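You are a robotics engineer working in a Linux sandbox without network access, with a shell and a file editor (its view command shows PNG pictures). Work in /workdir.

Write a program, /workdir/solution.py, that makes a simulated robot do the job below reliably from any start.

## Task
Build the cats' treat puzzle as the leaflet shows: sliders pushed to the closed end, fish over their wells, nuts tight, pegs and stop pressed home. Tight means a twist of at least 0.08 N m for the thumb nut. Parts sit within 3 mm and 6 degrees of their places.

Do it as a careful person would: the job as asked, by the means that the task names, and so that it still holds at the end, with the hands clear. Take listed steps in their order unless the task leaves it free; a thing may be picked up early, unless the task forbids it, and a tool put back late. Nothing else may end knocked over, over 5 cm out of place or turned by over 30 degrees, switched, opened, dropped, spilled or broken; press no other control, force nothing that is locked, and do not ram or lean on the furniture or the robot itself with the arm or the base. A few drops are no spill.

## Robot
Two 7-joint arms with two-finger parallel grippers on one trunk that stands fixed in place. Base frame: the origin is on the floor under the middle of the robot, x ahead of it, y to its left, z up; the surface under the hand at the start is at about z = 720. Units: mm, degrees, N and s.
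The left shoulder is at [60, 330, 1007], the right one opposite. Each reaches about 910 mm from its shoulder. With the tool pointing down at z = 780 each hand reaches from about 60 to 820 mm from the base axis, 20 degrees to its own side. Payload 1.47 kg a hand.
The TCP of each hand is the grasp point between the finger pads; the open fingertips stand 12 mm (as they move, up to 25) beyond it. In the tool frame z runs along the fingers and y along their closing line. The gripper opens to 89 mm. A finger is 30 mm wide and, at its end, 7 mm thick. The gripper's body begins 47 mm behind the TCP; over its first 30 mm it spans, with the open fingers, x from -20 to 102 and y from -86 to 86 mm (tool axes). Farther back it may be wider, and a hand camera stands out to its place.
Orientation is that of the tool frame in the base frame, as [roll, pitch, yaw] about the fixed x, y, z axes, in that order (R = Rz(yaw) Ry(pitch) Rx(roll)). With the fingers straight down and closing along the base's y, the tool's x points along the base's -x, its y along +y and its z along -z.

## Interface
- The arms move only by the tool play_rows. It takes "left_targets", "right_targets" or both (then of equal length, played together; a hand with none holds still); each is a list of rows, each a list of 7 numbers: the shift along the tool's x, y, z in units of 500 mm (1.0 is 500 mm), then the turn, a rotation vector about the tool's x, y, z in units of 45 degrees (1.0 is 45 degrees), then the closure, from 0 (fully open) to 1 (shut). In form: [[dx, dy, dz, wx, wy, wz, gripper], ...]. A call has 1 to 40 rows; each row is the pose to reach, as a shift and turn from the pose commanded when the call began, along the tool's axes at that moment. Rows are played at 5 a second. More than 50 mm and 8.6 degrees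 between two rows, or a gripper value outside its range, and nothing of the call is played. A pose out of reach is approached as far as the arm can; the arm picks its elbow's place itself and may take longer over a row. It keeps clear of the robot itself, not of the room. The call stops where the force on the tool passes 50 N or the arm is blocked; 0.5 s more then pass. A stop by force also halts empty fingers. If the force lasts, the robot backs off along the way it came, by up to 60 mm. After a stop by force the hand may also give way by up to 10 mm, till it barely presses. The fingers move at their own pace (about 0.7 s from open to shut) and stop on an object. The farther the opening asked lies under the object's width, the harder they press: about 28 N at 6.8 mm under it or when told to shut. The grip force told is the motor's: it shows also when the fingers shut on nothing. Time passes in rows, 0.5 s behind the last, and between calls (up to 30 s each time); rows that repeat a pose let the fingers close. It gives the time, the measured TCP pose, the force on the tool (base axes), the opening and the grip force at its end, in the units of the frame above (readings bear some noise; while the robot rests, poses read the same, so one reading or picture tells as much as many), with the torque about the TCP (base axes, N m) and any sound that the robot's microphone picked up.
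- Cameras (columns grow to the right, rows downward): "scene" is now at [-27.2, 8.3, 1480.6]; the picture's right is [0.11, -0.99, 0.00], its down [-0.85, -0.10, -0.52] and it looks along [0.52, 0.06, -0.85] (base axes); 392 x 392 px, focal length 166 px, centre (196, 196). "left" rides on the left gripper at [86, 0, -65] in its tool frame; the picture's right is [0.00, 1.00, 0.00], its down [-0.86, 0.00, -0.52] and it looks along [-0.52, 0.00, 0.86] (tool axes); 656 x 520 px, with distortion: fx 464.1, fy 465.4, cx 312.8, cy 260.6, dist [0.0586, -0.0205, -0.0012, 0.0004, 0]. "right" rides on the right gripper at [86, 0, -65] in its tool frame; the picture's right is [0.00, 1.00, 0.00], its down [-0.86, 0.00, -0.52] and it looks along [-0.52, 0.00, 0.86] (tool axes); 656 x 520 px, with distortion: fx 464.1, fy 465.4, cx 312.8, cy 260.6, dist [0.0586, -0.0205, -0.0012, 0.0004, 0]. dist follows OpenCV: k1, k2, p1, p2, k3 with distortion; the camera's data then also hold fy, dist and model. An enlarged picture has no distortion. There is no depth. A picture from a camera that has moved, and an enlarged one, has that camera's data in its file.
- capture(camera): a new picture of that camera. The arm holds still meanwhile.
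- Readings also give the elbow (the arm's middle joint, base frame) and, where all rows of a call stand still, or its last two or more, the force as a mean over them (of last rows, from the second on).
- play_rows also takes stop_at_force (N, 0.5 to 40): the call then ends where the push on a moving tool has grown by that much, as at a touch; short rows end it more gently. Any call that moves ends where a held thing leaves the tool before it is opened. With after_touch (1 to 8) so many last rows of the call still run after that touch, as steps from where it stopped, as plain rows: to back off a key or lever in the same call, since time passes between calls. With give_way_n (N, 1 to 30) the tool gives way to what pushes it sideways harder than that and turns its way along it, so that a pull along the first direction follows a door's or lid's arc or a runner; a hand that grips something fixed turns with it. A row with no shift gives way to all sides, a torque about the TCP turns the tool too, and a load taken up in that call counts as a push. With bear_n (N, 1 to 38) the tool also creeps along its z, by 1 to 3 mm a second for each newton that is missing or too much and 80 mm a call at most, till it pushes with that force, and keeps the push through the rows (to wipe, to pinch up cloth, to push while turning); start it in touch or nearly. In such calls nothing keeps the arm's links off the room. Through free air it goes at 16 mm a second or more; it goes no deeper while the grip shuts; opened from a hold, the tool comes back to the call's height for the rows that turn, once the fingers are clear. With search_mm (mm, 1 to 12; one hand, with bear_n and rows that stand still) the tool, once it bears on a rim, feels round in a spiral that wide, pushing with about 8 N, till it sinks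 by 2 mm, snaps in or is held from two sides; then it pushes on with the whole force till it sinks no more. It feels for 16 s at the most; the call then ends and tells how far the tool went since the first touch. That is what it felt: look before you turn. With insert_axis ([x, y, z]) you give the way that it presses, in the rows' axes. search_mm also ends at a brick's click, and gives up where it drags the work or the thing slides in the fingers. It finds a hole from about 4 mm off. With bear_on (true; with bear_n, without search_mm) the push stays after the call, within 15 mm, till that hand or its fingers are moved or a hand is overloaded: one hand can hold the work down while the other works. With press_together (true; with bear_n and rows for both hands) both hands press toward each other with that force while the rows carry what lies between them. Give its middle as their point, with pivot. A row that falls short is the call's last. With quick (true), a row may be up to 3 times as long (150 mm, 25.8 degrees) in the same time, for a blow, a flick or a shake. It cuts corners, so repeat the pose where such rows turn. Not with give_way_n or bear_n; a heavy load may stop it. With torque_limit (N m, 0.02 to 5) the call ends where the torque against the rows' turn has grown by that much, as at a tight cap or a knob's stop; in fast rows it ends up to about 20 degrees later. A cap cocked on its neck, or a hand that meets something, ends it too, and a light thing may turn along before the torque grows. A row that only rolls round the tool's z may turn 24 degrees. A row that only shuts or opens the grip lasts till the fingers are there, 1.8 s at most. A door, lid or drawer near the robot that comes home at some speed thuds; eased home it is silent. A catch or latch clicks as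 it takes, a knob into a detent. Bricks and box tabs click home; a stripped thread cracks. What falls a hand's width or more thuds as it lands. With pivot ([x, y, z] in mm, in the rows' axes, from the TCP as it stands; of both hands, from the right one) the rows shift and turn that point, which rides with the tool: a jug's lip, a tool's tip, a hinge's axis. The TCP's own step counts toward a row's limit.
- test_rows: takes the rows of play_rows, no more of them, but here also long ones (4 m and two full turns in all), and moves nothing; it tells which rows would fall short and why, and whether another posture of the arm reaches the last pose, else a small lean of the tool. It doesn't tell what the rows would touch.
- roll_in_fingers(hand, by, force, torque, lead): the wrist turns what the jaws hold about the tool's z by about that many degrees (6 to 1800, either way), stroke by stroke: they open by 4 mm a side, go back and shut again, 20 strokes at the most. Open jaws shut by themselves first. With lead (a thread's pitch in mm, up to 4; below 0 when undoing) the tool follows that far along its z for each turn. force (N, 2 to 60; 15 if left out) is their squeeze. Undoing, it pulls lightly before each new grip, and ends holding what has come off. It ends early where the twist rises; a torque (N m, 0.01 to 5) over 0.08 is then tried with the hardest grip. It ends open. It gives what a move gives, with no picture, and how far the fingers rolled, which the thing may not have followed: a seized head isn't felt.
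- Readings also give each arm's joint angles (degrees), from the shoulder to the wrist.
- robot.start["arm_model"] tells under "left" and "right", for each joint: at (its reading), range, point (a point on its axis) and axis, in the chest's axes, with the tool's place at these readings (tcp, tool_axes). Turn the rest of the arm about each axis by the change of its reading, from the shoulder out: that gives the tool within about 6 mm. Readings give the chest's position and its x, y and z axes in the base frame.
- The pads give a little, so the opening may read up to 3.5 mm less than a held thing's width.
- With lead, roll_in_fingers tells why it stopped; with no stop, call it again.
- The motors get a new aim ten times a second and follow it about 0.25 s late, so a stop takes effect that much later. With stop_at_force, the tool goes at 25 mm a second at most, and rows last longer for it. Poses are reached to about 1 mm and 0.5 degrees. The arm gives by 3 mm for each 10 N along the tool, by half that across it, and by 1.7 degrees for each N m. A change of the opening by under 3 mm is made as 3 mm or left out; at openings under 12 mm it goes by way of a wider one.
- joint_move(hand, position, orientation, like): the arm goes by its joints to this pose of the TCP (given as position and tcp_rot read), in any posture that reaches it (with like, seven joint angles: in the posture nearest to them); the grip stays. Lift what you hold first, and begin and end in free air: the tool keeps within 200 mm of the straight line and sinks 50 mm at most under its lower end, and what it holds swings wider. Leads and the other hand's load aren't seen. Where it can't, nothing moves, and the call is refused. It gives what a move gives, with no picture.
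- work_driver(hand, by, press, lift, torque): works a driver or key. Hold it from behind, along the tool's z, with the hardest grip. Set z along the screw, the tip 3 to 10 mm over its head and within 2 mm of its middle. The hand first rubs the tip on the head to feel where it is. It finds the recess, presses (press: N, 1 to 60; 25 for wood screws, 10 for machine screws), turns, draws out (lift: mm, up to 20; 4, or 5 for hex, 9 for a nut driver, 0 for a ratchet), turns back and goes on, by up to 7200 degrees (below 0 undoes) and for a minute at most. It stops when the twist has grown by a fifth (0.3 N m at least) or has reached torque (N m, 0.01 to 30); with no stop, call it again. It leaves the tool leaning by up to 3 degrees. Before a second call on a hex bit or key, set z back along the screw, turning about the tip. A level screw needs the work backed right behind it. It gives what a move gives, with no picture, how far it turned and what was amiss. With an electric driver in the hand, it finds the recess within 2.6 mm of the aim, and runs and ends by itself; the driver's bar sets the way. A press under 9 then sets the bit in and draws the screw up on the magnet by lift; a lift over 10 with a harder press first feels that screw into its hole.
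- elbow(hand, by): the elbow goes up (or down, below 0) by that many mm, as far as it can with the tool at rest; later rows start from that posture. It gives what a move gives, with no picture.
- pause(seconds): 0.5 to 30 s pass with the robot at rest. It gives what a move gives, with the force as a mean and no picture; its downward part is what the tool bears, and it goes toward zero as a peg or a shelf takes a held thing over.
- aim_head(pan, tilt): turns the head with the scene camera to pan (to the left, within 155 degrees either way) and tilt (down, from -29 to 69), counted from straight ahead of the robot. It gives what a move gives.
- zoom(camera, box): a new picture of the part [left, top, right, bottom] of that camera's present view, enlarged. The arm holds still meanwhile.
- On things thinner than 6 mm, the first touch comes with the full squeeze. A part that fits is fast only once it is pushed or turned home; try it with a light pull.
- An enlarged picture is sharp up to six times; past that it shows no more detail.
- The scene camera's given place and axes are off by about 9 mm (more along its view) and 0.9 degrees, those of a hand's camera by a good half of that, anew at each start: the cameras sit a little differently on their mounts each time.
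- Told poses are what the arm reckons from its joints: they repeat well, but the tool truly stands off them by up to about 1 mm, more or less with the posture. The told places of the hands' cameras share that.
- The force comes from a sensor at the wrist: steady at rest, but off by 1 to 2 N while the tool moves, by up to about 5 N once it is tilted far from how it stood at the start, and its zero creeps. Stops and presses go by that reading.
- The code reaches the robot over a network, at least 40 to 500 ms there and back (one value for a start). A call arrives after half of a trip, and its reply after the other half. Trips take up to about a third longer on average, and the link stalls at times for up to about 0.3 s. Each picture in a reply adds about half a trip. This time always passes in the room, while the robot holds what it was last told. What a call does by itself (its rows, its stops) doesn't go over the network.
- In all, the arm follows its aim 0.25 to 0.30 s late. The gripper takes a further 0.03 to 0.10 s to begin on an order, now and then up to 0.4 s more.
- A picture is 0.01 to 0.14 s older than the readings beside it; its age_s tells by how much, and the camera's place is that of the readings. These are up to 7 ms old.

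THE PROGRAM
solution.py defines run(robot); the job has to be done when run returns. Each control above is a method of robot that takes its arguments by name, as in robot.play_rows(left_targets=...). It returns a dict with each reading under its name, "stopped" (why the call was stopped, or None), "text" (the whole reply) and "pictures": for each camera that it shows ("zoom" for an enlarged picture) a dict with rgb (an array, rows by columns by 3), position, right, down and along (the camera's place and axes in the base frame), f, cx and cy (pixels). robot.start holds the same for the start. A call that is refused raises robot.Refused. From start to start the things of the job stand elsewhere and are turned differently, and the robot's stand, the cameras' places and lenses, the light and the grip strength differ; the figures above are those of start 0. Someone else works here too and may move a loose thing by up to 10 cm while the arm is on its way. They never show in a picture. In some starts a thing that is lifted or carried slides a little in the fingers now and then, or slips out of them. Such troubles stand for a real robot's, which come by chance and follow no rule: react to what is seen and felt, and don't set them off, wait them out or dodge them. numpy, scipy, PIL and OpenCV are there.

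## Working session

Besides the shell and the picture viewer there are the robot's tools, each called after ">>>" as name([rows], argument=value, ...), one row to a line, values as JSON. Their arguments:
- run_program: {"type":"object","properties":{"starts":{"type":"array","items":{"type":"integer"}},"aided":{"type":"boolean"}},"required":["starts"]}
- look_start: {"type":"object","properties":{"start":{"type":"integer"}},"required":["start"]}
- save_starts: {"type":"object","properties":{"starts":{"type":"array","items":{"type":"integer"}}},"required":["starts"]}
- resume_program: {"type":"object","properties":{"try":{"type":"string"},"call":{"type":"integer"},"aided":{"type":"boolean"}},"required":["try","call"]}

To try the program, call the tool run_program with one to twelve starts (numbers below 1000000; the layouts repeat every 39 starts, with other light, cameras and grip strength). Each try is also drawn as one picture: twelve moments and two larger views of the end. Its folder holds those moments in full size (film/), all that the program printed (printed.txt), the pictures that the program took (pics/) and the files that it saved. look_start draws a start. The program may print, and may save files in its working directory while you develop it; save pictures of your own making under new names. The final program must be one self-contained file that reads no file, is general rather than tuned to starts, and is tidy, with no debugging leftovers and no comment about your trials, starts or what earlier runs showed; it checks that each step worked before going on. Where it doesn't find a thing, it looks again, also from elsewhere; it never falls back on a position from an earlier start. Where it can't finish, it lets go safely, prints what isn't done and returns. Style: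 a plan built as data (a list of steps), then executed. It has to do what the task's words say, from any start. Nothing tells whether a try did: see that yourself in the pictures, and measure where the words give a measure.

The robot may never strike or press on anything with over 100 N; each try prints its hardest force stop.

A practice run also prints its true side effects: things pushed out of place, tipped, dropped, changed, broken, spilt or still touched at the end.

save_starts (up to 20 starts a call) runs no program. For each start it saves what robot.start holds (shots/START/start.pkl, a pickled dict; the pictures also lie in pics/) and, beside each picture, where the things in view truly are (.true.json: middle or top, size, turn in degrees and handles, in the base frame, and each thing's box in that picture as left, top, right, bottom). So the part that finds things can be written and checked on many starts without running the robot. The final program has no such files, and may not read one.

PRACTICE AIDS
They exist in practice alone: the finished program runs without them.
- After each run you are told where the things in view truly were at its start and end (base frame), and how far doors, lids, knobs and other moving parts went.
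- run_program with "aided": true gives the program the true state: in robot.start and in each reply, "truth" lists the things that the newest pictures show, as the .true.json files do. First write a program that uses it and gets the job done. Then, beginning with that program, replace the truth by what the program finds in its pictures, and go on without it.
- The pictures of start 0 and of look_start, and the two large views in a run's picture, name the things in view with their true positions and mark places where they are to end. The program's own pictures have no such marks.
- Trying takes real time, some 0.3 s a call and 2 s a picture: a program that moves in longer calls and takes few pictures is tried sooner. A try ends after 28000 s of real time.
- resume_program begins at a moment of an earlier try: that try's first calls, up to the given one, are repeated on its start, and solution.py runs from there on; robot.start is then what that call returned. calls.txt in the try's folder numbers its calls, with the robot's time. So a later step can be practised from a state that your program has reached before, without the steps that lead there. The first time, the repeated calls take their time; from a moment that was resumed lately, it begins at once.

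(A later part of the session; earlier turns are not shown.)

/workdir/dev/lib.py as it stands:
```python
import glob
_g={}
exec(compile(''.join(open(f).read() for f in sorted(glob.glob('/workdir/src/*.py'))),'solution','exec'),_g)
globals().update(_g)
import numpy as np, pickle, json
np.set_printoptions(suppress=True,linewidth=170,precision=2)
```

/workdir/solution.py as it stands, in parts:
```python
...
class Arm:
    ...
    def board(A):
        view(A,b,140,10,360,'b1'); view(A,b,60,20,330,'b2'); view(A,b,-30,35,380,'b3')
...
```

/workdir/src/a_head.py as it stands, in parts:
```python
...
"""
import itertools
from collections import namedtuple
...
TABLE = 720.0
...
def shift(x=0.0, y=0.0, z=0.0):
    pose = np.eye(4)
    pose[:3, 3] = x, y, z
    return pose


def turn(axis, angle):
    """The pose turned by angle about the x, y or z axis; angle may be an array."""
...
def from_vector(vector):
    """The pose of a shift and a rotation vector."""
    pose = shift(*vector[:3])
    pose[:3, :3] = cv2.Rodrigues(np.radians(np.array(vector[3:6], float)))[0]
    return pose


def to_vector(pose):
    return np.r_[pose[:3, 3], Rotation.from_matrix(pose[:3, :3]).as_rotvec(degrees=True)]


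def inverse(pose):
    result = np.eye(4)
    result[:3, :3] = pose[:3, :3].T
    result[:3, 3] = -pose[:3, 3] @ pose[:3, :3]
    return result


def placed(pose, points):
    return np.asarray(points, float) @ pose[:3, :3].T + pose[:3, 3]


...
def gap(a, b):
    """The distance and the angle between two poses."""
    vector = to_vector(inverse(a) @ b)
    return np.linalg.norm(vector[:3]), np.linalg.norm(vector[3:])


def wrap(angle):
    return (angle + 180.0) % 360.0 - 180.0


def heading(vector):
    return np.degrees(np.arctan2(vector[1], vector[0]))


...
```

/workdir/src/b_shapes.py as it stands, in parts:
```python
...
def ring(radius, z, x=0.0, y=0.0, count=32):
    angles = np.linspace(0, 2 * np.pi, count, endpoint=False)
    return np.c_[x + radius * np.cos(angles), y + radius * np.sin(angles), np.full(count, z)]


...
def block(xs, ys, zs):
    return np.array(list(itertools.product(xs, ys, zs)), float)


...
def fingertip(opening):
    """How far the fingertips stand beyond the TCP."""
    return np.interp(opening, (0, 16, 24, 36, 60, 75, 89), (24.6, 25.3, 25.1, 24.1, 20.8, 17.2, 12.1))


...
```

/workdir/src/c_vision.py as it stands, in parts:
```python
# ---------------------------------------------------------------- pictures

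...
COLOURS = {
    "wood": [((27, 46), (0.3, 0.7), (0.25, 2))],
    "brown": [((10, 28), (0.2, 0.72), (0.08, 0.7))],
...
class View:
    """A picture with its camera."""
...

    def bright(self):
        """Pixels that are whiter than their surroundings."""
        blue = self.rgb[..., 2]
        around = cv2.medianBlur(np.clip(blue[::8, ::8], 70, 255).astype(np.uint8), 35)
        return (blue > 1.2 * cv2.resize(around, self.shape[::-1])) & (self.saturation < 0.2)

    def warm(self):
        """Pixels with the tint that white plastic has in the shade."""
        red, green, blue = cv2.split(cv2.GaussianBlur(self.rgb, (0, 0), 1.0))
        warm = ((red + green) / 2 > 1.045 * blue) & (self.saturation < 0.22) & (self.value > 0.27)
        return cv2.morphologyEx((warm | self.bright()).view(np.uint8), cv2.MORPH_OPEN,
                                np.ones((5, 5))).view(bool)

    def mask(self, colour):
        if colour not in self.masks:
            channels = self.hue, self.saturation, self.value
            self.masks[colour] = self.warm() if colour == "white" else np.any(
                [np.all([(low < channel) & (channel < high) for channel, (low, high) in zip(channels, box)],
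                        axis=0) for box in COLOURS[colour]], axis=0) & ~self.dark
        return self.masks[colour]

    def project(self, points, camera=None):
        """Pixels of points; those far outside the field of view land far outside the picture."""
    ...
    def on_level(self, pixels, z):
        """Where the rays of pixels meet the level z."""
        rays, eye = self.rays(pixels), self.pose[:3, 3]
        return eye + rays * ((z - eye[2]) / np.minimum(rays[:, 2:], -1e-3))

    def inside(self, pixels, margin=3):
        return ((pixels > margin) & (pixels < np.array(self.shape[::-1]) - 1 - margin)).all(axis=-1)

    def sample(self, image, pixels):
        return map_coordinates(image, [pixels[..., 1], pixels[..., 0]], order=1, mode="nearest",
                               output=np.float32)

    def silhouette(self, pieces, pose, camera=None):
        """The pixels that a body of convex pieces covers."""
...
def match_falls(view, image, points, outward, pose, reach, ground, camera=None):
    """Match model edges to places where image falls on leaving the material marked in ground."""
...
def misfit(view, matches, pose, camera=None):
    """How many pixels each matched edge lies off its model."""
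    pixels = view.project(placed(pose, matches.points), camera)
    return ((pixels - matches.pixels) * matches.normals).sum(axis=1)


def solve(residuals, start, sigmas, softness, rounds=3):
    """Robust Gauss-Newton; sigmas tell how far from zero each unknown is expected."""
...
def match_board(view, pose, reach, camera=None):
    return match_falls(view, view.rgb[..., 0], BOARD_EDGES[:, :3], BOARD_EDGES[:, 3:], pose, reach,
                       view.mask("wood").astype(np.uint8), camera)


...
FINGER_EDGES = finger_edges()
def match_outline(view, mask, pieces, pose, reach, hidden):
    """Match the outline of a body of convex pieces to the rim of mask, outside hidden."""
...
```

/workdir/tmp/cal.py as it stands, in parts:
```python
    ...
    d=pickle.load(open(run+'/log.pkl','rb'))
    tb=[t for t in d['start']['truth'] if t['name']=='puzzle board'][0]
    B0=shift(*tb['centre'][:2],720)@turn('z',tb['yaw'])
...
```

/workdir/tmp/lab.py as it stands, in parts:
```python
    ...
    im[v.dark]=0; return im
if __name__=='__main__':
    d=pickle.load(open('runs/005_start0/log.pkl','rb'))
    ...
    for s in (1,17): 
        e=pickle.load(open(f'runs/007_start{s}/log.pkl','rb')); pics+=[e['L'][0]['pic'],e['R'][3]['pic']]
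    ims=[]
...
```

View /workdir/tmp/b.png

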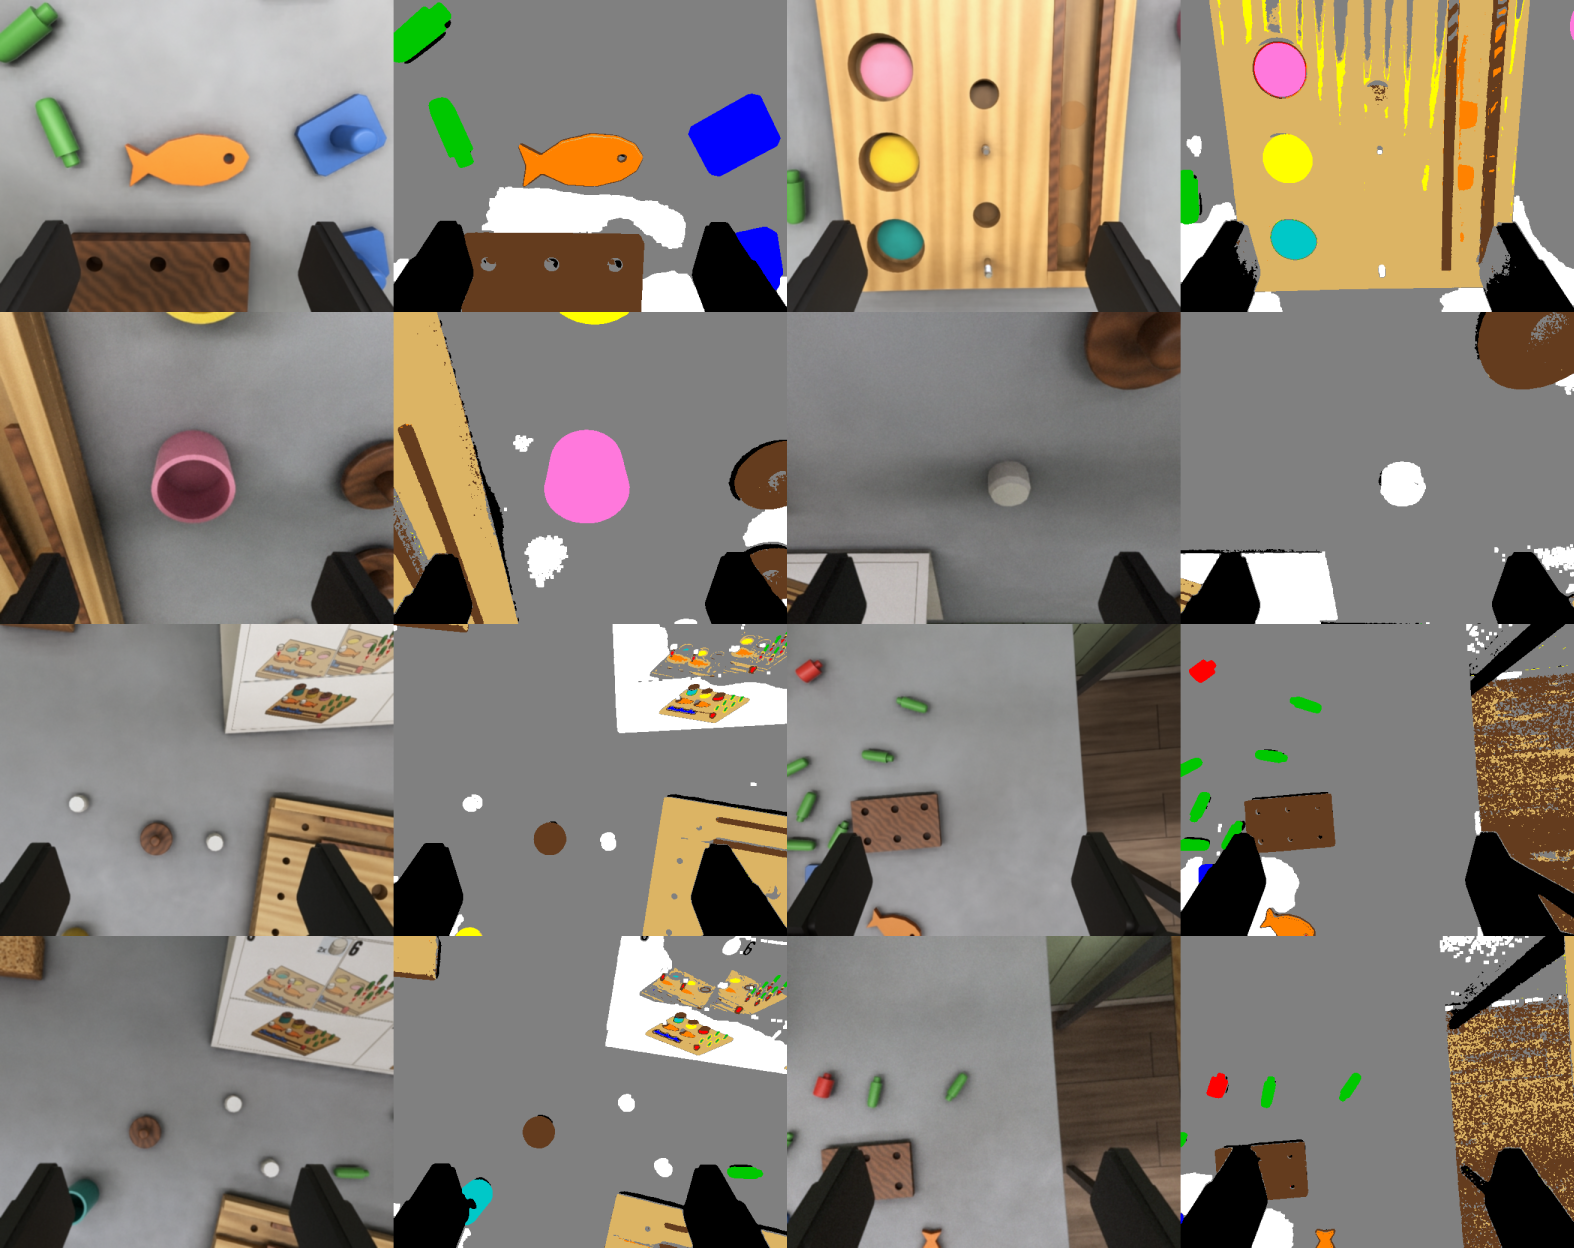

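```bash
cd /workdir && export OPENBLAS_NUM_THREADS=1 && python - <<'E'
s=open('src/c_vision.py').read()
a=s.index('    def bright(self)'); b=s.index('    def mask(self')
s=s[:a]+'''    def bright(self):
        """Pixels that are whiter than the table around them."""
        blue, pale = self.rgb[..., 2], (self.saturation < 0.15) & (self.value > 0.27)
        level = np.percentile(blue[pale], 40) if pale.mean() > 0.15 else 110
        around = np.clip(np.where(pale, blue, level)[::8, ::8], 0, 1.15 * level)
        around = cv2.medianBlur(np.minimum(around, 255).astype(np.uint8), 31)
        return (blue > 1.2 * cv2.resize(around, self.shape[::-1])) & (self.saturation < 0.25)

    def white(self):
        """White plastic is bright in the light and has a warm tint in the shade."""
        red, green, blue = cv2.split(cv2.GaussianBlur(self.rgb, (0, 0), 1.0))
        warm = ((red + green) / 2 > 1.045 * blue) & (self.saturation < 0.27) & (self.value > 0.27)
        return cv2.morphologyEx((warm | self.bright()).view(np.uint8), cv2.MORPH_OPEN,
                                np.ones((5, 5))).view(bool)

'''+s[b:]
s=s.replace("self.warm() if","self.white() if").replace('''"wood": [((27, 46), (0.3, 0.7), (0.25, 2))],''','''"wood": [((27, 46), (0.3, 0.7), (0.25, 2)), ((27, 60), (0.2, 0.7), (0.88, 2))],''')
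open('src/c_vision.py','w').write(s)
E
cat > src/d_find.py <<'E'
# ---------------------------------------------------------------- finding things

AREA = np.array([[170.0, -680.0], [1130.0, 680.0]])
CELL = 4.0
Sighting = namedtuple("Sighting", "pose quality")


def in_area(point):
    return bool(np.all((AREA[0] < point[:2]) & (point[:2] < AREA[1])))


def centre_of(kind, pose):
    corners = np.vstack(kind.pieces)
    return placed(pose, (corners.min(axis=0) + corners.max(axis=0)) / 2)


def slid(pose, step, about):
    """The pose moved level by step = (x, y, turn about the vertical through a point)."""
    return shift(*step[:2]) @ shift(*about) @ turn("z", step[2]) @ shift(*-about) @ pose


def search_flat(views, masks, z, pattern, yaws):
    """Where a pattern on the level z best fits the masks, and how well (up to 1)."""
    xs, ys = (np.arange(low - 240, high + 240, CELL) for low, high in AREA.T)
    grid = np.stack(np.meshgrid(xs, ys, [z], indexing="ij"), axis=-1)[:, :, 0]
    votes, seen = np.zeros((2, len(xs), len(ys)), np.float32)
    for view, mask in zip(views, masks):
        pixels = view.project(grid)
        clear = view.inside(pixels) & (view.sample(view.dark.view(np.uint8), pixels) < 0.5)
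        votes += clear * (2 * view.sample(mask.view(np.uint8), pixels) - 1)
        seen += clear
    votes /= np.maximum(seen, 1)
    offsets = np.arange(-240, 241, CELL)
    patch = np.stack(np.meshgrid(offsets, offsets, [0.0], indexing="ij"), axis=-1)[:, :, 0]
    best = Sighting(None, -np.inf)
    for yaw in yaws:
        template = pattern(*np.moveaxis(placed(turn("z", -yaw), patch), -1, 0)[:2]).astype(np.float32)
        scores = cv2.matchTemplate(votes, template / abs(template).sum(), cv2.TM_CCORR)
        i, j = np.unravel_index(scores.argmax(), scores.shape)
        if scores[i, j] > best.quality:
            best = Sighting(shift(xs[i] + 240, ys[j] + 240, TABLE) @ turn("z", yaw), scores[i, j])
    return best


def board_pattern(x, y):
    outside = np.maximum(abs(x) - BOARD_HALF[0], abs(y) - BOARD_HALF[1])
    return np.select([outside < -20, outside < 0, outside < 24], [0.3, 1.0, -1.0])


def leaflet_pattern(x, y):
    outside = np.maximum(-x, abs(y) - LEAFLET_HALF)
    return np.select([x > 32, outside < 0, outside < 32], [0.0, 1.0, -1.0])


def search_board(view):
    """The board's rough pose; the coloured recesses and the dark lips tell which way round."""
    wood = view.mask("wood") | view.mask("orange")
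    pose, quality = search_flat([view], [wood], TABLE + BOARD_TOP, board_pattern, range(0, 180, 4))

    def marks(candidate):
        spots = [(name.split()[0], ring(8, FLOOR, *centre)) for name, centre in RECESSES.items()]
        spots += [("brown", block(range(-130, 80, 10), (CHANNEL_Y - 17, CHANNEL_Y + 17), (BOARD_TOP,)))]
        return sum(view.sample(view.mask(colour).view(np.uint8), view.project(placed(candidate, points))).mean()
                   for colour, points in spots)

    return Sighting(max([pose, pose @ turn("z", 180.0)], key=marks), quality)


def search_leaflet(views):
    paper = [view.bright() for view in views]
    return search_flat(views, paper, TABLE, leaflet_pattern, range(-36, 37, 3))


def fit_flat(view, match, pose, sigmas, reaches, about):
    """Slide and turn a pose till its edges fit; the quality is the share of them that do."""
    step = np.zeros(3)
    for reach in reaches:
        matches = match(slid(pose, step, about), reach)
        step = solve(lambda x: misfit(view, matches, slid(pose, x, about)), step, sigmas, reach / 3)
    pose = slid(pose, step, about)
    return Sighting(pose, (abs(misfit(view, matches, pose)) < 1.5).sum() / (matches.tried + 8))


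def calibrate(views, tools, board):
    """How a hand's camera truly sits, and the board, from views of it with the fingers open."""
    mount = from_vector(np.mean([to_vector(inverse(tool) @ view.told) for tool, view in zip(tools, views)], axis=0))
    darkness = -np.max([view.rgb.max(axis=2) for view in views], axis=0)
    sigmas = np.r_[50, 50, 50, 5, 5, 5, 1, 1, 1, np.tile([0.5, 0.5, 0.5, 0.03, 0.03, 0.03], len(views))]

    def unpack(x):
        correction = from_vector(x[3:9])
        cameras = [view.told @ correction @ from_vector(wobble) for view, wobble in zip(views, x[9:].reshape(-1, 6))]
        return slid(board, x[:3], board[:3, 3]), cameras, correction

    def residuals(x):
        pose, cameras, correction = unpack(x)
        return np.concatenate([misfit(view, found, pose, camera) for view, found, camera in zip(views, edges, cameras)]
                              + [misfit(views[0], fingers, np.eye(4), mount @ correction)])

    x = np.zeros(len(sigmas))
    poses = [fit_flat(view, lambda pose, reach, view=view: match_board(view, pose, reach), board,
                      (30, 30, 5), (30, 20, 12, 6), board[:3, 3]).pose for view in views]
    cameras, correction = [view.told for view in views], np.eye(4)
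    for reach in (8, 8, 4, 2, 2):
        edges = [match_board(view, pose, reach, camera) for view, pose, camera in zip(views, poses, cameras)]
        fingers = match_falls(views[0], darkness, FINGER_EDGES[:, :3], FINGER_EDGES[:, 3:], np.eye(4), 3 * reach,
                              (darkness > -70).view(np.uint8), mount @ correction)
        x = solve(residuals, x, sigmas, reach / 4, rounds=5)
        pose, cameras, correction = unpack(x)
        poses = [pose] * len(views)
    quality = (abs(residuals(x)) < 1).sum() / (sum(found.tried for found in edges) + fingers.tried + 8)
    return correction, Sighting(pose, quality)


def overlap(view, kind, pose, mask, hidden):
    """The share of a part that is in sight, and the share of that which has its colour."""
    pixels = np.vstack([view.project(placed(pose, piece)) for piece in kind.pieces])
    body = view.silhouette(kind.pieces, pose)
    shown = body & ~hidden
    return view.inside(pixels, 0).mean() * shown.sum() / (body.sum() + 1), (shown & mask).sum() / (shown.sum() + 1)


def fit_part(view, kind, pose, mask, hidden, reaches=(6, 3, 2)):
    """Refine the pose of a part at rest."""
    pose, quality = fit_flat(view, lambda at, reach: match_outline(view, mask, kind.pieces, at, reach, hidden),
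                             pose, (10, 10, 10 if len(kind.yaws) > 1 else 0.01), reaches, centre_of(kind, pose))
    shown, coloured = overlap(view, kind, pose, mask, hidden)
    return Sighting(pose, quality * coloured ** 2 * min(1.0, shown / 0.7) ** 2)


def best_templates(view, kind, rests, score, corner, scale):
    """The rests, each moved to where its silhouette collects most of score, the best first."""
    found = []
    for rest in rests:
        outlines = [view.project(placed(rest, piece)) for piece in kind.pieces]
        low, high = np.vstack(outlines).min(axis=0), np.vstack(outlines).max(axis=0)
        template = np.zeros(np.minimum(np.ceil((high - low) * scale).astype(int)[::-1] + 1, score.shape), np.uint8)
        for outline in outlines:
            hull = cv2.convexHull(np.round((outline - low) * scale * 16).astype(np.int32))
            cv2.fillConvexPoly(template, hull, 1, shift=4)
        _, total, _, at = cv2.minMaxLoc(cv2.matchTemplate(score, template.astype(np.float32), cv2.TM_CCORR))
        centre = centre_of(kind, rest)
        moved = view.project(centre) + corner + (np.array(at) + 0.5) / scale - 0.5 - low
        found.append((total, shift(*view.on_level(moved, centre[2])[0] - centre) @ rest))
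    return [pose for _, pose in sorted(found, key=lambda item: -item[0])]


def find_parts(view, kind, z, ignored):
    """Sightings of the parts of a kind that rest on the level z, outside the ignored pixels."""
    mask, hidden = view.mask(kind.colour) & ~ignored, view.dark
    count, labels, boxes, middles = cv2.connectedComponentsWithStats(mask.view(np.uint8))
    middle = centre_of(kind, kind.rest)
    sightings = []
    for label in np.flatnonzero(boxes[1:, 4] > 60) + 1:
        spot = view.on_level(middles[label], z + middle[2])[0]
        if not in_area(spot):
            continue
        rests = [shift(*spot) @ turn("z", yaw) @ shift(*-middle) @ kind.rest for yaw in kind.yaws]
        area = view.silhouette(kind.pieces, rests[0]).sum()
        blob = labels == label
        size = int(1.5 * np.sqrt(area))
        left, top, width, height = boxes[label, :4]
        while 0.4 * area < blob.sum() < 8 * area:
            score = np.pad(np.where(blob, 1, np.where(hidden, 0, -1)).astype(np.float32), size)
            score = score[top:top + height + 2 * size, left:left + width + 2 * size]
            scale = min(1.0, 50 / size)
            score = cv2.resize(score, None, fx=scale, fy=scale, interpolation=cv2.INTER_AREA)
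            guesses = best_templates(view, kind, rests, score, np.array([left, top]) - size, scale)
            best = max((fit_part(view, kind, pose, mask, hidden) for pose in guesses[:3]), key=lambda s: s.quality)
            if best.quality < 0.35:
                break
            sightings.append(best)
            blob &= ~view.silhouette(kind.pieces, best.pose)
    return sightings


E
cat > tmp/det.py <<'E'
import sys,time; sys.path.insert(0,'dev')
from lib import *
def outline(im,v,pieces,pose,c):
    for p in pieces:
        h=cv2.convexHull(np.round(np.clip(v.project(placed(pose,p)),-3000,3000)*16).astype('i4')); cv2.polylines(im,[h],True,c,1,cv2.LINE_AA,4)
def tool(l):
    T=shift(*l['p']); T[:3,:3]=l['R']; return T
if __name__=='__main__':
  for s in map(int,sys.argv[1:]):
    d=pickle.load(open(f'runs/007_start{s}/log.pkl','rb')); st=d['start']
    tb=[t for t in st['truth'] if t['name']=='puzzle board'][0]
    t0=time.time(); b=search_board(View(st['pictures']['scene'])); print(s,'truth',tb['centre'],tb['yaw'],'scene',b.pose[:2,3],heading(b.pose[:,0]),b.quality,time.time()-t0)
    V=[]
    for k,c in (('R','right'),('L','left')):
        g=View(st['pictures'][c]).gains
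        L=[l for l in d[k] if l['tag'][0]=='b']; vs=[View(l['pic'],gains=g) for l in L]
        t0=time.time(); b=search_board(vs[0]); cor,B=calibrate(vs,[tool(l) for l in L],b.pose)
        print('  ',k,b.pose[:2,3],round(heading(b.pose[:,0])),round(b.quality,2),'->',B.pose[:2,3],round(heading(B.pose[:,0]),2),round(B.quality,2),to_vector(cor),round(time.time()-t0,2))
        V+=[View(l['pic'],cor,g) for l in d[k]]
    lf=search_leaflet(V); print('  leaflet',lf.pose[:2,3],heading(lf.pose[:,0]),lf.quality)
    ims=[]; t0=time.time(); found={}
    for v in V:
        ig=v.silhouette([BOARD],B.pose)|v.silhouette([LEAFLET],lf.pose); im=v.rgb.clip(0,255).astype('u1').copy()
        outline(im,v,[LEAFLET],lf.pose,(255,0,255))
        for kind in KINDS.values():
            for sg in find_parts(v,kind,TABLE,ig):
                outline(im,v,kind.pieces,sg.pose,(255,0,0)); c=centre_of(kind,sg.pose); found.setdefault(kind.name,[]).append((c,sg.quality))
                cv2.putText(im,f'{kind.name} {sg.quality:.2f}',tuple(v.project(c).astype(int)+[10,-15]),0,.6,(0,0,0),2)
        ims.append(cv2.resize(im,None,fx=.6,fy=.6,interpolation=cv2.INTER_AREA))
    print('  time/view',(time.time()-t0)/len(V))
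    for n,f in found.items():
        G=[]
        for c,q in sorted(f,key=lambda a:-a[1]):
            g=[g for g in G if np.linalg.norm(g[0][0]-c)<20]
            (g[0].append((c,q)) if g else G.append([(c,q)]))
        print('  ',n,len(G),'/',KINDS[n].count,[(g[0][0][:2].round().tolist(),round(float(g[0][1]),2),len(g),round(float(max(np.linalg.norm(g[0][0]-c) for c,_ in g)),1)) for g in G] if len(G)!=KINDS[n].count else [(round(float(g[0][1]),2),len(g),round(float(max(np.linalg.norm(g[0][0]-c) for c,_ in g)),1)) for g in G])
    ims+=[ims[0]*0]*(-len(ims)%4)
    cv2.imwrite(f'tmp/d{s}.png',np.vstack([np.hstack(ims[i:i+4]) for i in range(0,len(ims),4)])[...,::-1])
E
python tmp/det.py 8 1
```

```text
8 truth [602.0, 48.0, 744.0] -91.0 scene [582.  48.] -92.00000000000001 0.7013993 0.7591524124145508
   R [594.  48.] -92 0.82 -> [601.57  48.67] -91.0 0.99 [ 0.92  5.65  5.5   0.22 -0.08  0.34] 1.37
   L [594.  40.] -92 0.81 -> [601.63  47.27] -91.0 0.99 [ 1.75  1.76 -5.39 -0.77  0.16 -0.19] 1.12
  leaflet [846.  84.] -9.0 0.74982446
  time/view 1.618796133995056
   slider 3 / 3 [(0.85, 4, 2.4), (0.68, 5, 2.7), (0.64, 1, 0.0)]
   nut 2 / 2 [(0.81, 7, 1.4), (0.76, 5, 2.9)]
   peg 6 / 6 [(0.76, 2, 1.1), (0.75, 1, 0.0), (0.73, 6, 1.9), (0.71, 4, 2.7), (0.71, 3, 3.1), (0.65, 1, 0.0)]
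   yellow cup 1 / 1 [(0.61, 4, 1.4)]
   stop 1 / 1 [(0.79, 1, 0.0)]
   fish 2 / 2 [(0.77, 2, 1.4), (0.74, 1, 0.0)]
   rack 1 / 1 [(0.93, 1, 0.0)]
   teal cup 1 / 1 [(0.92, 2, 3.0)]
   pink cup 1 / 1 [(0.85, 2, 1.8)]
   lid 3 / 3 [(0.89, 1, 0.0), (0.86, 2, 1.2), (0.86, 4, 2.3)]
1 truth [555.0, 101.0, 744.0] 85.0 scene [534. 104.] 84.0 0.8380122 2.900998830795288
   R [550.  92.] 84 0.72 -> [554.7  100.56] 85.1 0.99 [  1.58   0.93 -11.93  -0.48   0.09   0.19] 1.57
   L [558. 100.] 84 0.81 -> [555.23 101.11] 85.25 0.99 [ 1.65  1.17  4.01  0.24 -0.08 -0.17] 1.49
  leaflet [798. 116.] 6.000000000000001 0.68486726
  time/view 1.248253345489502
   slider 3 / 3 [(0.77, 3, 2.9), (0.72, 1, 0.0), (0.68, 3, 3.0)]
   nut 2 / 2 [(0.73, 5, 0.6), (0.62, 1, 0.0)]
   peg 6 / 6 [(0.8, 1, 0.0), (0.78, 6, 1.3), (0.77, 4, 1.8), (0.76, 6, 4.0), (0.72, 5, 2.6), (0.64, 1, 0.0)]
   teal cup 1 / 1 [(0.9, 6, 2.3)]
   pink cup 1 / 1 [(0.86, 4, 1.1)]
   stop 1 / 1 [(0.8, 1, 0.0)]
   fish 2 / 2 [(0.61, 2, 4.6), (0.59, 1, 0.0)]
   rack 1 / 1 [(0.85, 2, 1.9)]
   lid 3 / 3 [(0.88, 1, 0.0), (0.87, 3, 1.4), (0.87, 1, 0.0)]
   yellow cup 1 / 1 [(0.46, 1, 0.0)]
```

View /workdir/tmp/d1.png

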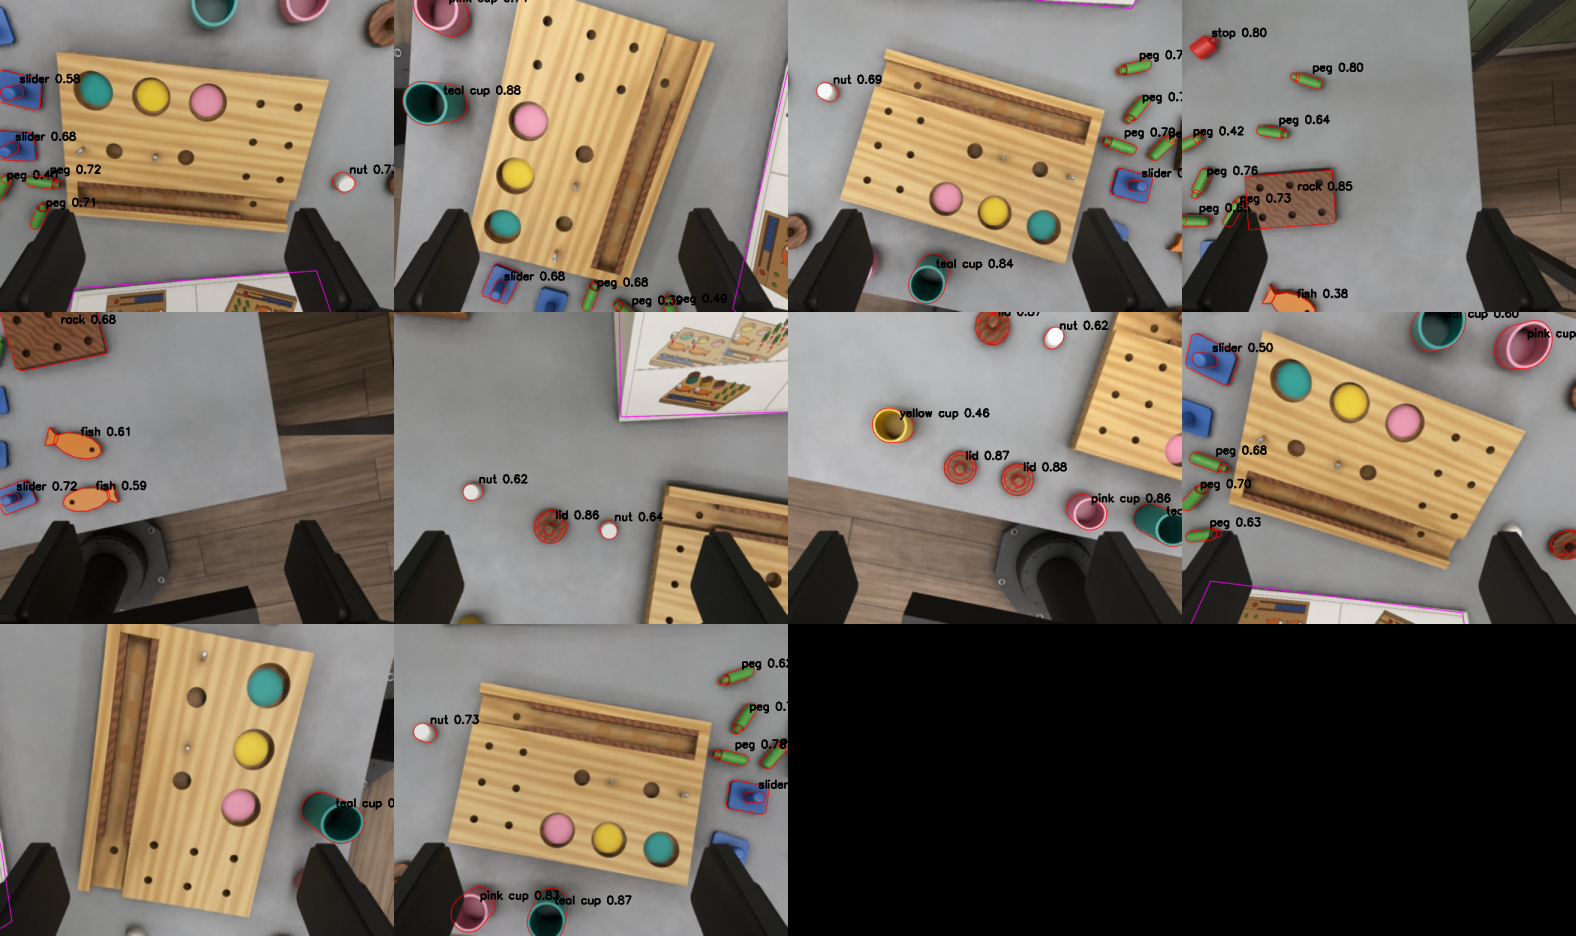

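```bash
cd /workdir && export OPENBLAS_NUM_THREADS=1 && python tmp/det.py 2 10 17 28 | cut -c1-200
```

```text
2 truth [602.0, 138.0, 744.0] -3.0 scene [602. 124.] -4.0000000000000195 0.7492345 0.5114843845367432
   R [606. 136.] -4 0.82 -> [601.51 137.42] -3.34 0.99 [-0.87 -0.88 -2.68  0.47  0.37  0.21] 1.43
   L [602. 140.] -4 0.78 -> [602.08 136.75] -3.45 0.99 [-3.6  -3.41 -6.98 -0.01 -0.05 -0.39] 1.44
  leaflet [866.  92.] 0.0 0.7581039
  time/view 0.9004550457000733
   slider 2 / 3 [([542.0, -46.0], 0.67, 6, 3.1), ([655.0, -143.0], 0.63, 1, 0.0)]
   stop 1 / 1 [(0.81, 4, 1.5)]
   nut 3 / 2 [([809.0, 295.0], 0.85, 7, 1.9), ([624.0, 299.0], 0.78, 8, 1.6), ([903.0, -561.0], 0.41, 1, 0.0)]
   peg 6 / 6 [(0.83, 6, 3.6), (0.81, 5, 2.0), (0.79, 4, 2.2), (0.77, 1, 0.0), (0.77, 2, 1.5), (0.76, 1, 0.0)]
   yellow cup 1 / 1 [(0.74, 6, 2.0)]
   fish 2 / 2 [(0.69, 2, 4.5), (0.52, 1, 0.0)]
   rack 1 / 1 [(0.86, 2, 1.6)]
   teal cup 1 / 1 [(0.89, 1, 0.0)]
   lid 3 / 3 [(0.9, 1, 0.0), (0.89, 2, 0.7), (0.87, 3, 1.2)]
   pink cup 1 / 1 [(0.92, 1, 0.0)]
10 truth [570.0, 100.0, 744.0] -90.0 scene [542. 116.] -88.00000000000001 0.78234535 0.5515005588531494
   R [570.  96.] -88 0.81 -> [569.54 100.78] -89.99 0.99 [ 5.1  -1.24 -2.56 -0.03 -0.02 -0.11] 1.26
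   L [566. 100.] -88 0.81 -> [569.41 100.21] -90.06 0.99 [ 0.36  0.86  5.07  0.03 -0.17  0.14] 1.49
  leaflet [810.  60.] -3.0000000000000004 0.6969527
  time/view 0.8952102899551392
   slider 3 / 3 [(0.77, 3, 2.5), (0.76, 4, 2.2), (0.64, 4, 2.8)]
   nut 2 / 2 [(0.82, 7, 1.3), (0.78, 7, 1.4)]
   peg 6 / 6 [(0.8, 2, 1.1), (0.78, 1, 0.0), (0.76, 2, 1.4), (0.75, 3, 1.7), (0.67, 4, 1.2), (0.67, 1, 0.0)]
   teal cup 1 / 1 [(0.9, 4, 2.2)]
   lid 3 / 3 [(0.89, 1, 0.0), (0.87, 2, 1.5), (0.86, 3, 0.8)]
   stop 1 / 1 [(0.8, 1, 0.0)]
   fish 2 / 2 [(0.73, 2, 1.2), (0.71, 1, 0.0)]
   rack 1 / 1 [(0.72, 2, 1.5)]
   pink cup 1 / 1 [(0.9, 1, 0.0)]
   yellow cup 1 / 1 [(0.63, 3, 1.0)]
17 truth [418.0, 170.0, 744.0] 82.0 scene [442. 172.] 80.0 0.75064534 0.8819794654846191
   R [414. 176.] 80 0.8 -> [418.46 170.7 ] 81.71 0.99 [-3.05  2.88 -2.71  0.05 -0.31 -0.1 ] 1.47
   L [426. 172.] 80 0.82 -> [418.04 170.52] 81.7 0.99 [ 2.82 -3.24 -2.08  0.38 -0.31 -0.15] 1.92
  leaflet [758. 140.] -3.0000000000000004 0.574383
  time/view 1.322665810585022
   slider 3 / 3 [(0.78, 4, 4.7), (0.67, 2, 3.7), (0.61, 4, 4.7)]
   nut 2 / 2 [(0.79, 2, 2.1), (0.75, 8, 1.9)]
   peg 6 / 6 [(0.81, 7, 1.9), (0.77, 1, 0.0), (0.76, 2, 1.1), (0.74, 1, 0.0), (0.74, 1, 0.0), (0.7, 2, 0.2)]
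   pink cup 1 / 1 [(0.88, 5, 3.0)]
   lid 3 / 3 [(0.87, 1, 0.0), (0.86, 3, 3.1), (0.85, 1, 0.0)]
   stop 1 / 1 [(0.76, 1, 0.0)]
   rack 3 / 1 [([581.0, -203.0], 0.7, 2, 2.2), ([241.0, 253.0], 0.68, 1, 0.0), ([240.0, 209.0], 0.45, 1, 0.0)]
   fish 2 / 2 [(0.7, 1, 0.0), (0.61, 1, 0.0)]
   teal cup 1 / 1 [(0.89, 3, 3.7)]
   yellow cup 1 / 1 [(0.43, 1, 0.0)]
28 truth [570.0, 50.0, 744.0] -90.0 scene [578.  56.] -92.00000000000001 0.6674571 0.8451197147369385
   R [570.  52.] -88 0.77 -> [569.03  50.37] -90.03 0.99 [  2.42  -0.56 -11.41   0.55  -0.27  -0.01] 1.78
   L [566.  52.] -92 0.81 -> [571.63  49.91] -89.92 0.99 [-1.81  6.03 -3.49  0.39 -0.18 -0.3 ] 1.74
  leaflet [786.  56.] 0.0 0.6841842
  time/view 2.1947508811950684
   slider 3 / 3 [(0.78, 2, 3.7), (0.65, 4, 2.9), (0.64, 3, 3.0)]
   nut 3 / 2 [([738.0, 330.0], 0.75, 4, 2.6), ([674.0, 354.0], 0.64, 2, 0.9), ([896.0, -610.0], 0.36, 1, 0.0)]
   peg 6 / 6 [(0.82, 1, 0.0), (0.8, 6, 4.0), (0.79, 4, 4.3), (0.78, 5, 4.6), (0.71, 1, 0.0), (0.68, 4, 4.9)]
   lid 3 / 3 [(0.89, 1, 0.0), (0.88, 6, 3.8), (0.87, 7, 2.3)]
   teal cup 1 / 1 [(0.89, 4, 2.5)]
   stop 1 / 1 [(0.81, 3, 5.6)]
   fish 2 / 2 [(0.8, 2, 1.5), (0.8, 1, 0.0)]
   rack 1 / 1 [(0.93, 2, 1.2)]
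   pink cup 1 / 1 [(0.91, 2, 2.3)]
   yellow cup 1 / 1 [(0.58, 2, 2.4)]
```

```bash
cd /workdir && export OPENBLAS_NUM_THREADS=1 && cat > src/e_arm.py <<'E'
# ---------------------------------------------------------------- a model of the arms

SIDES = {"left": 1, "right": -1}
UPPER_ARM = np.array([52.5, 0.0, 293.0])
FOREARM = np.array([-77.5, 0.0, 342.5])
WRIST_TO_TCP = np.array([-76.0, 0.0, 247.0])
JOINT_LOW = np.array([-175, -116, -175, -3, -175, -95, -175.0])
JOINT_HIGH = np.array([175, 118, 175, 181, 175, 178, 175.0])
LAST_JOINT = np.arange(-172.0, 173.0, 2.0)
UNDO_LAST_JOINT = turn("z", -LAST_JOINT - 180)[:, :3, :3]
FULL_OPENING = 89.0


def shoulder(side):
    return np.array([60.0, 330.0 * SIDES[side], 1007.0])


def joint_signs(side):
    """The left arm counts every other joint the other way round."""
    return np.array([-SIDES[side], 1] * 4)[:7]


def links(side, joints):
    """The frames of the elbow, the wrist and the tool."""
    q = joints * joint_signs(side)
    elbow = shift(*shoulder(side)) @ turn("z", q[0]) @ turn("y", q[1]) @ turn("z", q[2]) @ shift(*UPPER_ARM)
    wrist = elbow @ turn("y", q[3]) @ shift(*FOREARM) @ turn("z", q[4]) @ turn("y", q[5])
    return elbow, wrist, wrist @ shift(*WRIST_TO_TCP) @ turn("z", q[6] + 180)


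def posture(side, tool):
    """The easiest joint angles that reach a pose and how awkward they are, or (None, inf)."""
    hand = tool[:3, :3] @ UNDO_LAST_JOINT
    back = shoulder(side) - tool[:3, 3] + hand @ WRIST_TO_TCP
    upper, fore = np.linalg.norm(UPPER_ARM), np.linalg.norm(FOREARM)
    stretch = ((back ** 2).sum(axis=1) - upper ** 2 - fore ** 2) / (2 * upper * fore)
    near = stretch < 0.985
    if not near.any():
        return None, np.inf
    hand, back, stretch, q7 = hand[near], back[near], stretch[near], LAST_JOINT[near]
    q4 = np.degrees(np.arccos(np.maximum(stretch, -1)) + np.arctan2(*UPPER_ARM[::2]) - np.arctan2(*FOREARM[::2]))
    unbend = turn("y", -q4)[:, :3, :3]
    in_forearm, in_hand = -(unbend @ UPPER_ARM + FOREARM), np.einsum("nji,nj->ni", hand, back)
    sine = -in_hand[:, 1] / in_forearm[:, 0]
    q5 = np.degrees(np.arcsin(np.clip(sine, -1, 1)))
    q6 = wrap(np.degrees(np.arctan2(in_forearm[:, 0] * np.cos(np.radians(q5)), in_forearm[:, 2])
                         - np.arctan2(in_hand[:, 0], in_hand[:, 2])))
    arm = hand @ (turn("y", -q6) @ turn("z", -q5))[:, :3, :3] @ unbend
    way = np.where(arm[:, 2, 0] > 0, -1, 1)
    q1 = np.degrees(np.arctan2(way * arm[:, 1, 2], way * arm[:, 0, 2]))
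    q2 = way * np.degrees(np.arccos(np.clip(arm[:, 2, 2], -1, 1)))
    q3 = np.degrees(np.arctan2(way * arm[:, 2, 1], -way * arm[:, 2, 0]))
    joints = np.c_[q1, q2, q3, q4, q5, q6, q7]
    room = np.minimum(joints - JOINT_LOW, JOINT_HIGH - joints).min(axis=1)
    cost = ((q5 / 45) ** 2 + (q3 / 60) ** 2 + (np.maximum(0, 45 - room) / 16) ** 2
            + (np.maximum(0, stretch - 0.85) / 0.07) ** 2)
    cost[(abs(sine) > 0.97) | (room < 8) | (arm[:, 2] @ UPPER_ARM < -40)] = np.inf
    best = cost.argmin()
    return (joints[best] * joint_signs(side), cost[best]) if np.isfinite(cost[best]) else (None, np.inf)


def skin(xs, ys, zs, spacing=12.0):
    """Points on the faces of a box."""
    points = block(*[np.linspace(low, high, 2 + int(abs(high - low) / spacing)) for low, high in (xs, ys, zs)])
    return points[((points == points.min(axis=0)) | (points == points.max(axis=0))).any(axis=1)]


HOUSING = np.vstack([skin((-25, 25), (-53, 53), (-75, -42)), skin((-38, 38), (-53, 53), (-150, -70), 18),
                     skin((-61, -30), (-18, 18), (-113, -69)), skin((40, 108), (-21, 21), (-103, -53))])
BALL = np.array([point / np.linalg.norm(point) for point in skin((-1, 1), (-1, 1), (-1, 1), 0.9)])


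@functools.lru_cache(maxsize=None)
def gripper_points(*openings):
    """Points on the gripper in the tool's frame, with the fingers at each of these openings."""
    points = [HOUSING]
    for opening in openings:
        half, tip, knuckle = opening / 2, fingertip(opening), np.interp(opening, (0, FULL_OPENING), (60, 88))
        finger = np.vstack([skin((-PAD_HALF, PAD_HALF), (half, half + 7), (tip - 38, tip), 8),
                            skin((-10, 10), (half + 7, half + 14), (tip - 45, tip - 8)),
                            skin((-14, 14), (half + 14, half + 32), (-45, -18)),
                            skin((-14, 14), (half + 32, knuckle), (-60, -31))])
        points += [finger, finger * [1, -1, 1]]
    return np.vstack(points)


def arm_points(side, joints):
    """Points on the wrist and the forearm."""
    elbow, wrist, _ = links(side, joints)
    centres = np.vstack([placed(wrist, [(0, -40, 0), (0, 40, 0), (-76, 0, 0), (-76, 0, 40), (-76, 0, 80)]),
                         np.linspace(wrist[:3, 3], elbow[:3, 3], 8)])
    return (centres[:, None] + 52 * BALL).reshape(-1, 3)


class Relief:
    """How high things stand over each spot of the table, widened by several margins."""

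    CELL, CORNER, SHAPE = 2.0, np.array([0.0, -900.0]), (900, 650)
    MARGINS = (0, 4, 8, 14, 26)

    def __init__(self, bodies):
        heights = np.full(self.SHAPE, TABLE, np.float32)
        for corners in sorted(bodies, key=lambda corners: corners[:, 2].max()):
            hull = cv2.convexHull(np.round((corners[:, :2] - self.CORNER) / self.CELL * 16).astype(np.int32))
            cv2.fillConvexPoly(heights, hull, float(corners[:, 2].max()), shift=4)
        self.maps = [cv2.dilate(heights, cv2.getStructuringElement(cv2.MORPH_ELLIPSE, (margin + 1,) * 2))
                     for margin in self.MARGINS]

    def clearances(self, points):
        """For each margin, how far the points stand above everything."""
        cells = np.round((points[:, :2] - self.CORNER) / self.CELL).astype(int)
        columns, rows = np.clip(cells, 0, np.array(self.SHAPE[::-1]) - 1).T
        return np.array([(points[:, 2] - heights[rows, columns]).min() for heights in self.maps])

    def judge(self, side, tool, openings):
        """The posture for a pose and its cost, which is infinite out of reach or in collision."""
        free = self.clearances(placed(tool, gripper_points(*openings))) > 0
        joints, cost = posture(side, tool) if free[0] else (None, np.inf)
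        if joints is None:
            return None, np.inf
        arm_free = self.clearances(arm_points(side, joints)) > (0, 4, 8, 12, 20)
        return joints, cost + ~free @ (0, 8, 2, 1, 0.3) + ~arm_free @ (0, 0, 4, 2, 1) + (0 if arm_free[1] else np.inf)


E
sed -i 's/^import itertools/import functools\nimport itertools/' src/a_head.py
cat > tmp/k.py <<'E'
import sys,time; sys.path.insert(0,'dev')
from lib import *
d=pickle.load(open('runs/007_start8/log.pkl','rb'))
for k,n in (('L','left'),('R','right')):
    for l in d[k]:
        T=shift(*l['p']); T[:3,:3]=l['R']; q=np.array(l['q'])
        t=time.time(); j,c=posture(n,T); print(n,np.round(gap(links(n,q)[2],T),2),q,j,round(c,2),time.time()-t)
print(len(gripper_points(16,30)),len(arm_points('left',q)))
t=time.time(); R=Relief([placed(shift(500,0,720),BOARD)]); print(time.time()-t)
t=time.time()
for i in range(100): R.judge('right',T,(16,30))
print((time.time()-t)/100)
E
python tmp/k.py; python -c "
import pickle;st=pickle.load(open('shots/0/start.pkl','rb'));print([k for k in st]);print(st['text'][:1500])"
```

```text
left [0.83 0.03] [  1.6   1.3  -6.2 113.9   0.3  34.1  -0.4] [-11.13   1.27   6.67 113.82  -0.26  34.22  -0.  ] 0.01 0.003584146499633789
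left [0.57 0.12] [-11.7 -48.1   0.  150.7   0.   52.1  -0.1] [-11.67 -48.2    0.01 150.71  -0.09  52.1   -0.  ] 0.85 0.0020911693572998047
left [0.56 0.05] [  27.6   25.9    1.1   74.9    6.1   87.  -139.4] [  12.86   27.38   21.76   74.73   -2.68   86.92 -134.  ] 0.2 0.0014870166778564453
left [0.4  0.04] [  9.1  21.5  15.6  90.9  14.2  60.1 -70.2] [ 15.01  21.1    8.46  90.77  17.22  60.64 -72.  ] 0.17 0.0019690990447998047
left [0.93 0.12] [ 26.5  -1.6   9.4 119.8 -34.2  38.3  61.1] [ 60.34  -1.73 -24.12 119.58 -35.6   39.01  62.  ] 0.79 0.002766847610473633
right [0.24 0.03] [  31.6   40.3    7.6   52.4    2.1   94.8 -137. ] [  26.15   41.25   18.38   52.15   -4.62   95.01 -134.  ] 0.27 0.0016012191772460938
right [0.51 0.06] [ 19.   32.4  15.   75.   11.   64.8 -67.7] [ 19.69  32.32  14.03  74.92  11.59  64.87 -68.  ] 0.12 0.002056121826171875
right [0.64 0.06] [ 47.5   7.5  -5.  109.3 -32.8  39.   58.9] [ 55.06   7.53 -12.94 109.48 -31.29  38.52  58.  ] 0.53 0.0022912025451660156
right [0.52 0.06] [ 16.2   1.3 -20.8 114.    0.6  34.   -0.4] [  7.02   1.22 -11.5  114.06   0.17  33.95   0.  ] 0.04 0.0018711090087890625
right [0.29 0.07] [-11.9 -47.5   0.2 150.2   0.4  52.4  -0.3] [-11.52 -47.57  -0.11 150.22   0.1   52.45   0.  ] 0.79 0.0019474029541015625
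1316 728
0.08631396293640137
0.002455134391784668
['stopped', 'text', 'time', 'left_position', 'left_tcp_rot', 'left_wrist_force', 'left_wrist_torque', 'left_gripper_width', 'left_grip_force', 'left_joint angles', 'left_elbow', 'right_position', 'right_tcp_rot', 'right_wrist_force', 'right_wrist_torque', 'right_gripper_width', 'right_grip_force', 'right_joint angles', 'right_elbow', 'chest position', 'chest axes', 'head pan, tilt', 'pictures', 'arm_model']
time: 0.0
left_position: [468.1, 225.9, 1026.8]
left_tcp_rot: [179.9, 0.0, 179.9]
left_wrist_force: [0.0, 0.0, 0.0]
left_wrist_torque: [0.0, 0.0, 0.0]
left_gripper_width: 88.8
left_grip_force: 0.0
left_joint angles: [75.0, -19.7, -52.9, 118.3, -16.3, 74.5, -151.9]
left_elbow: [81.9, 407.0, 1294.0]
right_position: [444.6, -127.0, 1040.9]
right_tcp_rot: [-179.7, 0.0, -179.9]
right_wrist_force: [0.0, 0.0, 0.0]
right_wrist_torque: [0.0, 0.0, 0.0]
right_gripper_width: 88.8
right_grip_force: 0.0
right_joint angles: [46.9, -9.0, -17.6, 114.0, -3.0, 74.8, -149.7]
right_elbow: [73.9, -338.0, 1304.1]
chest position: [0.1, -0.1, 1007.0]
chest axes: [[1.0, 0.0004, 0.0], [-0.0004, 1.0, 0.0], [0.0, 0.0, 1.0]]
head pan, tilt: [6.4, 58.4]
```

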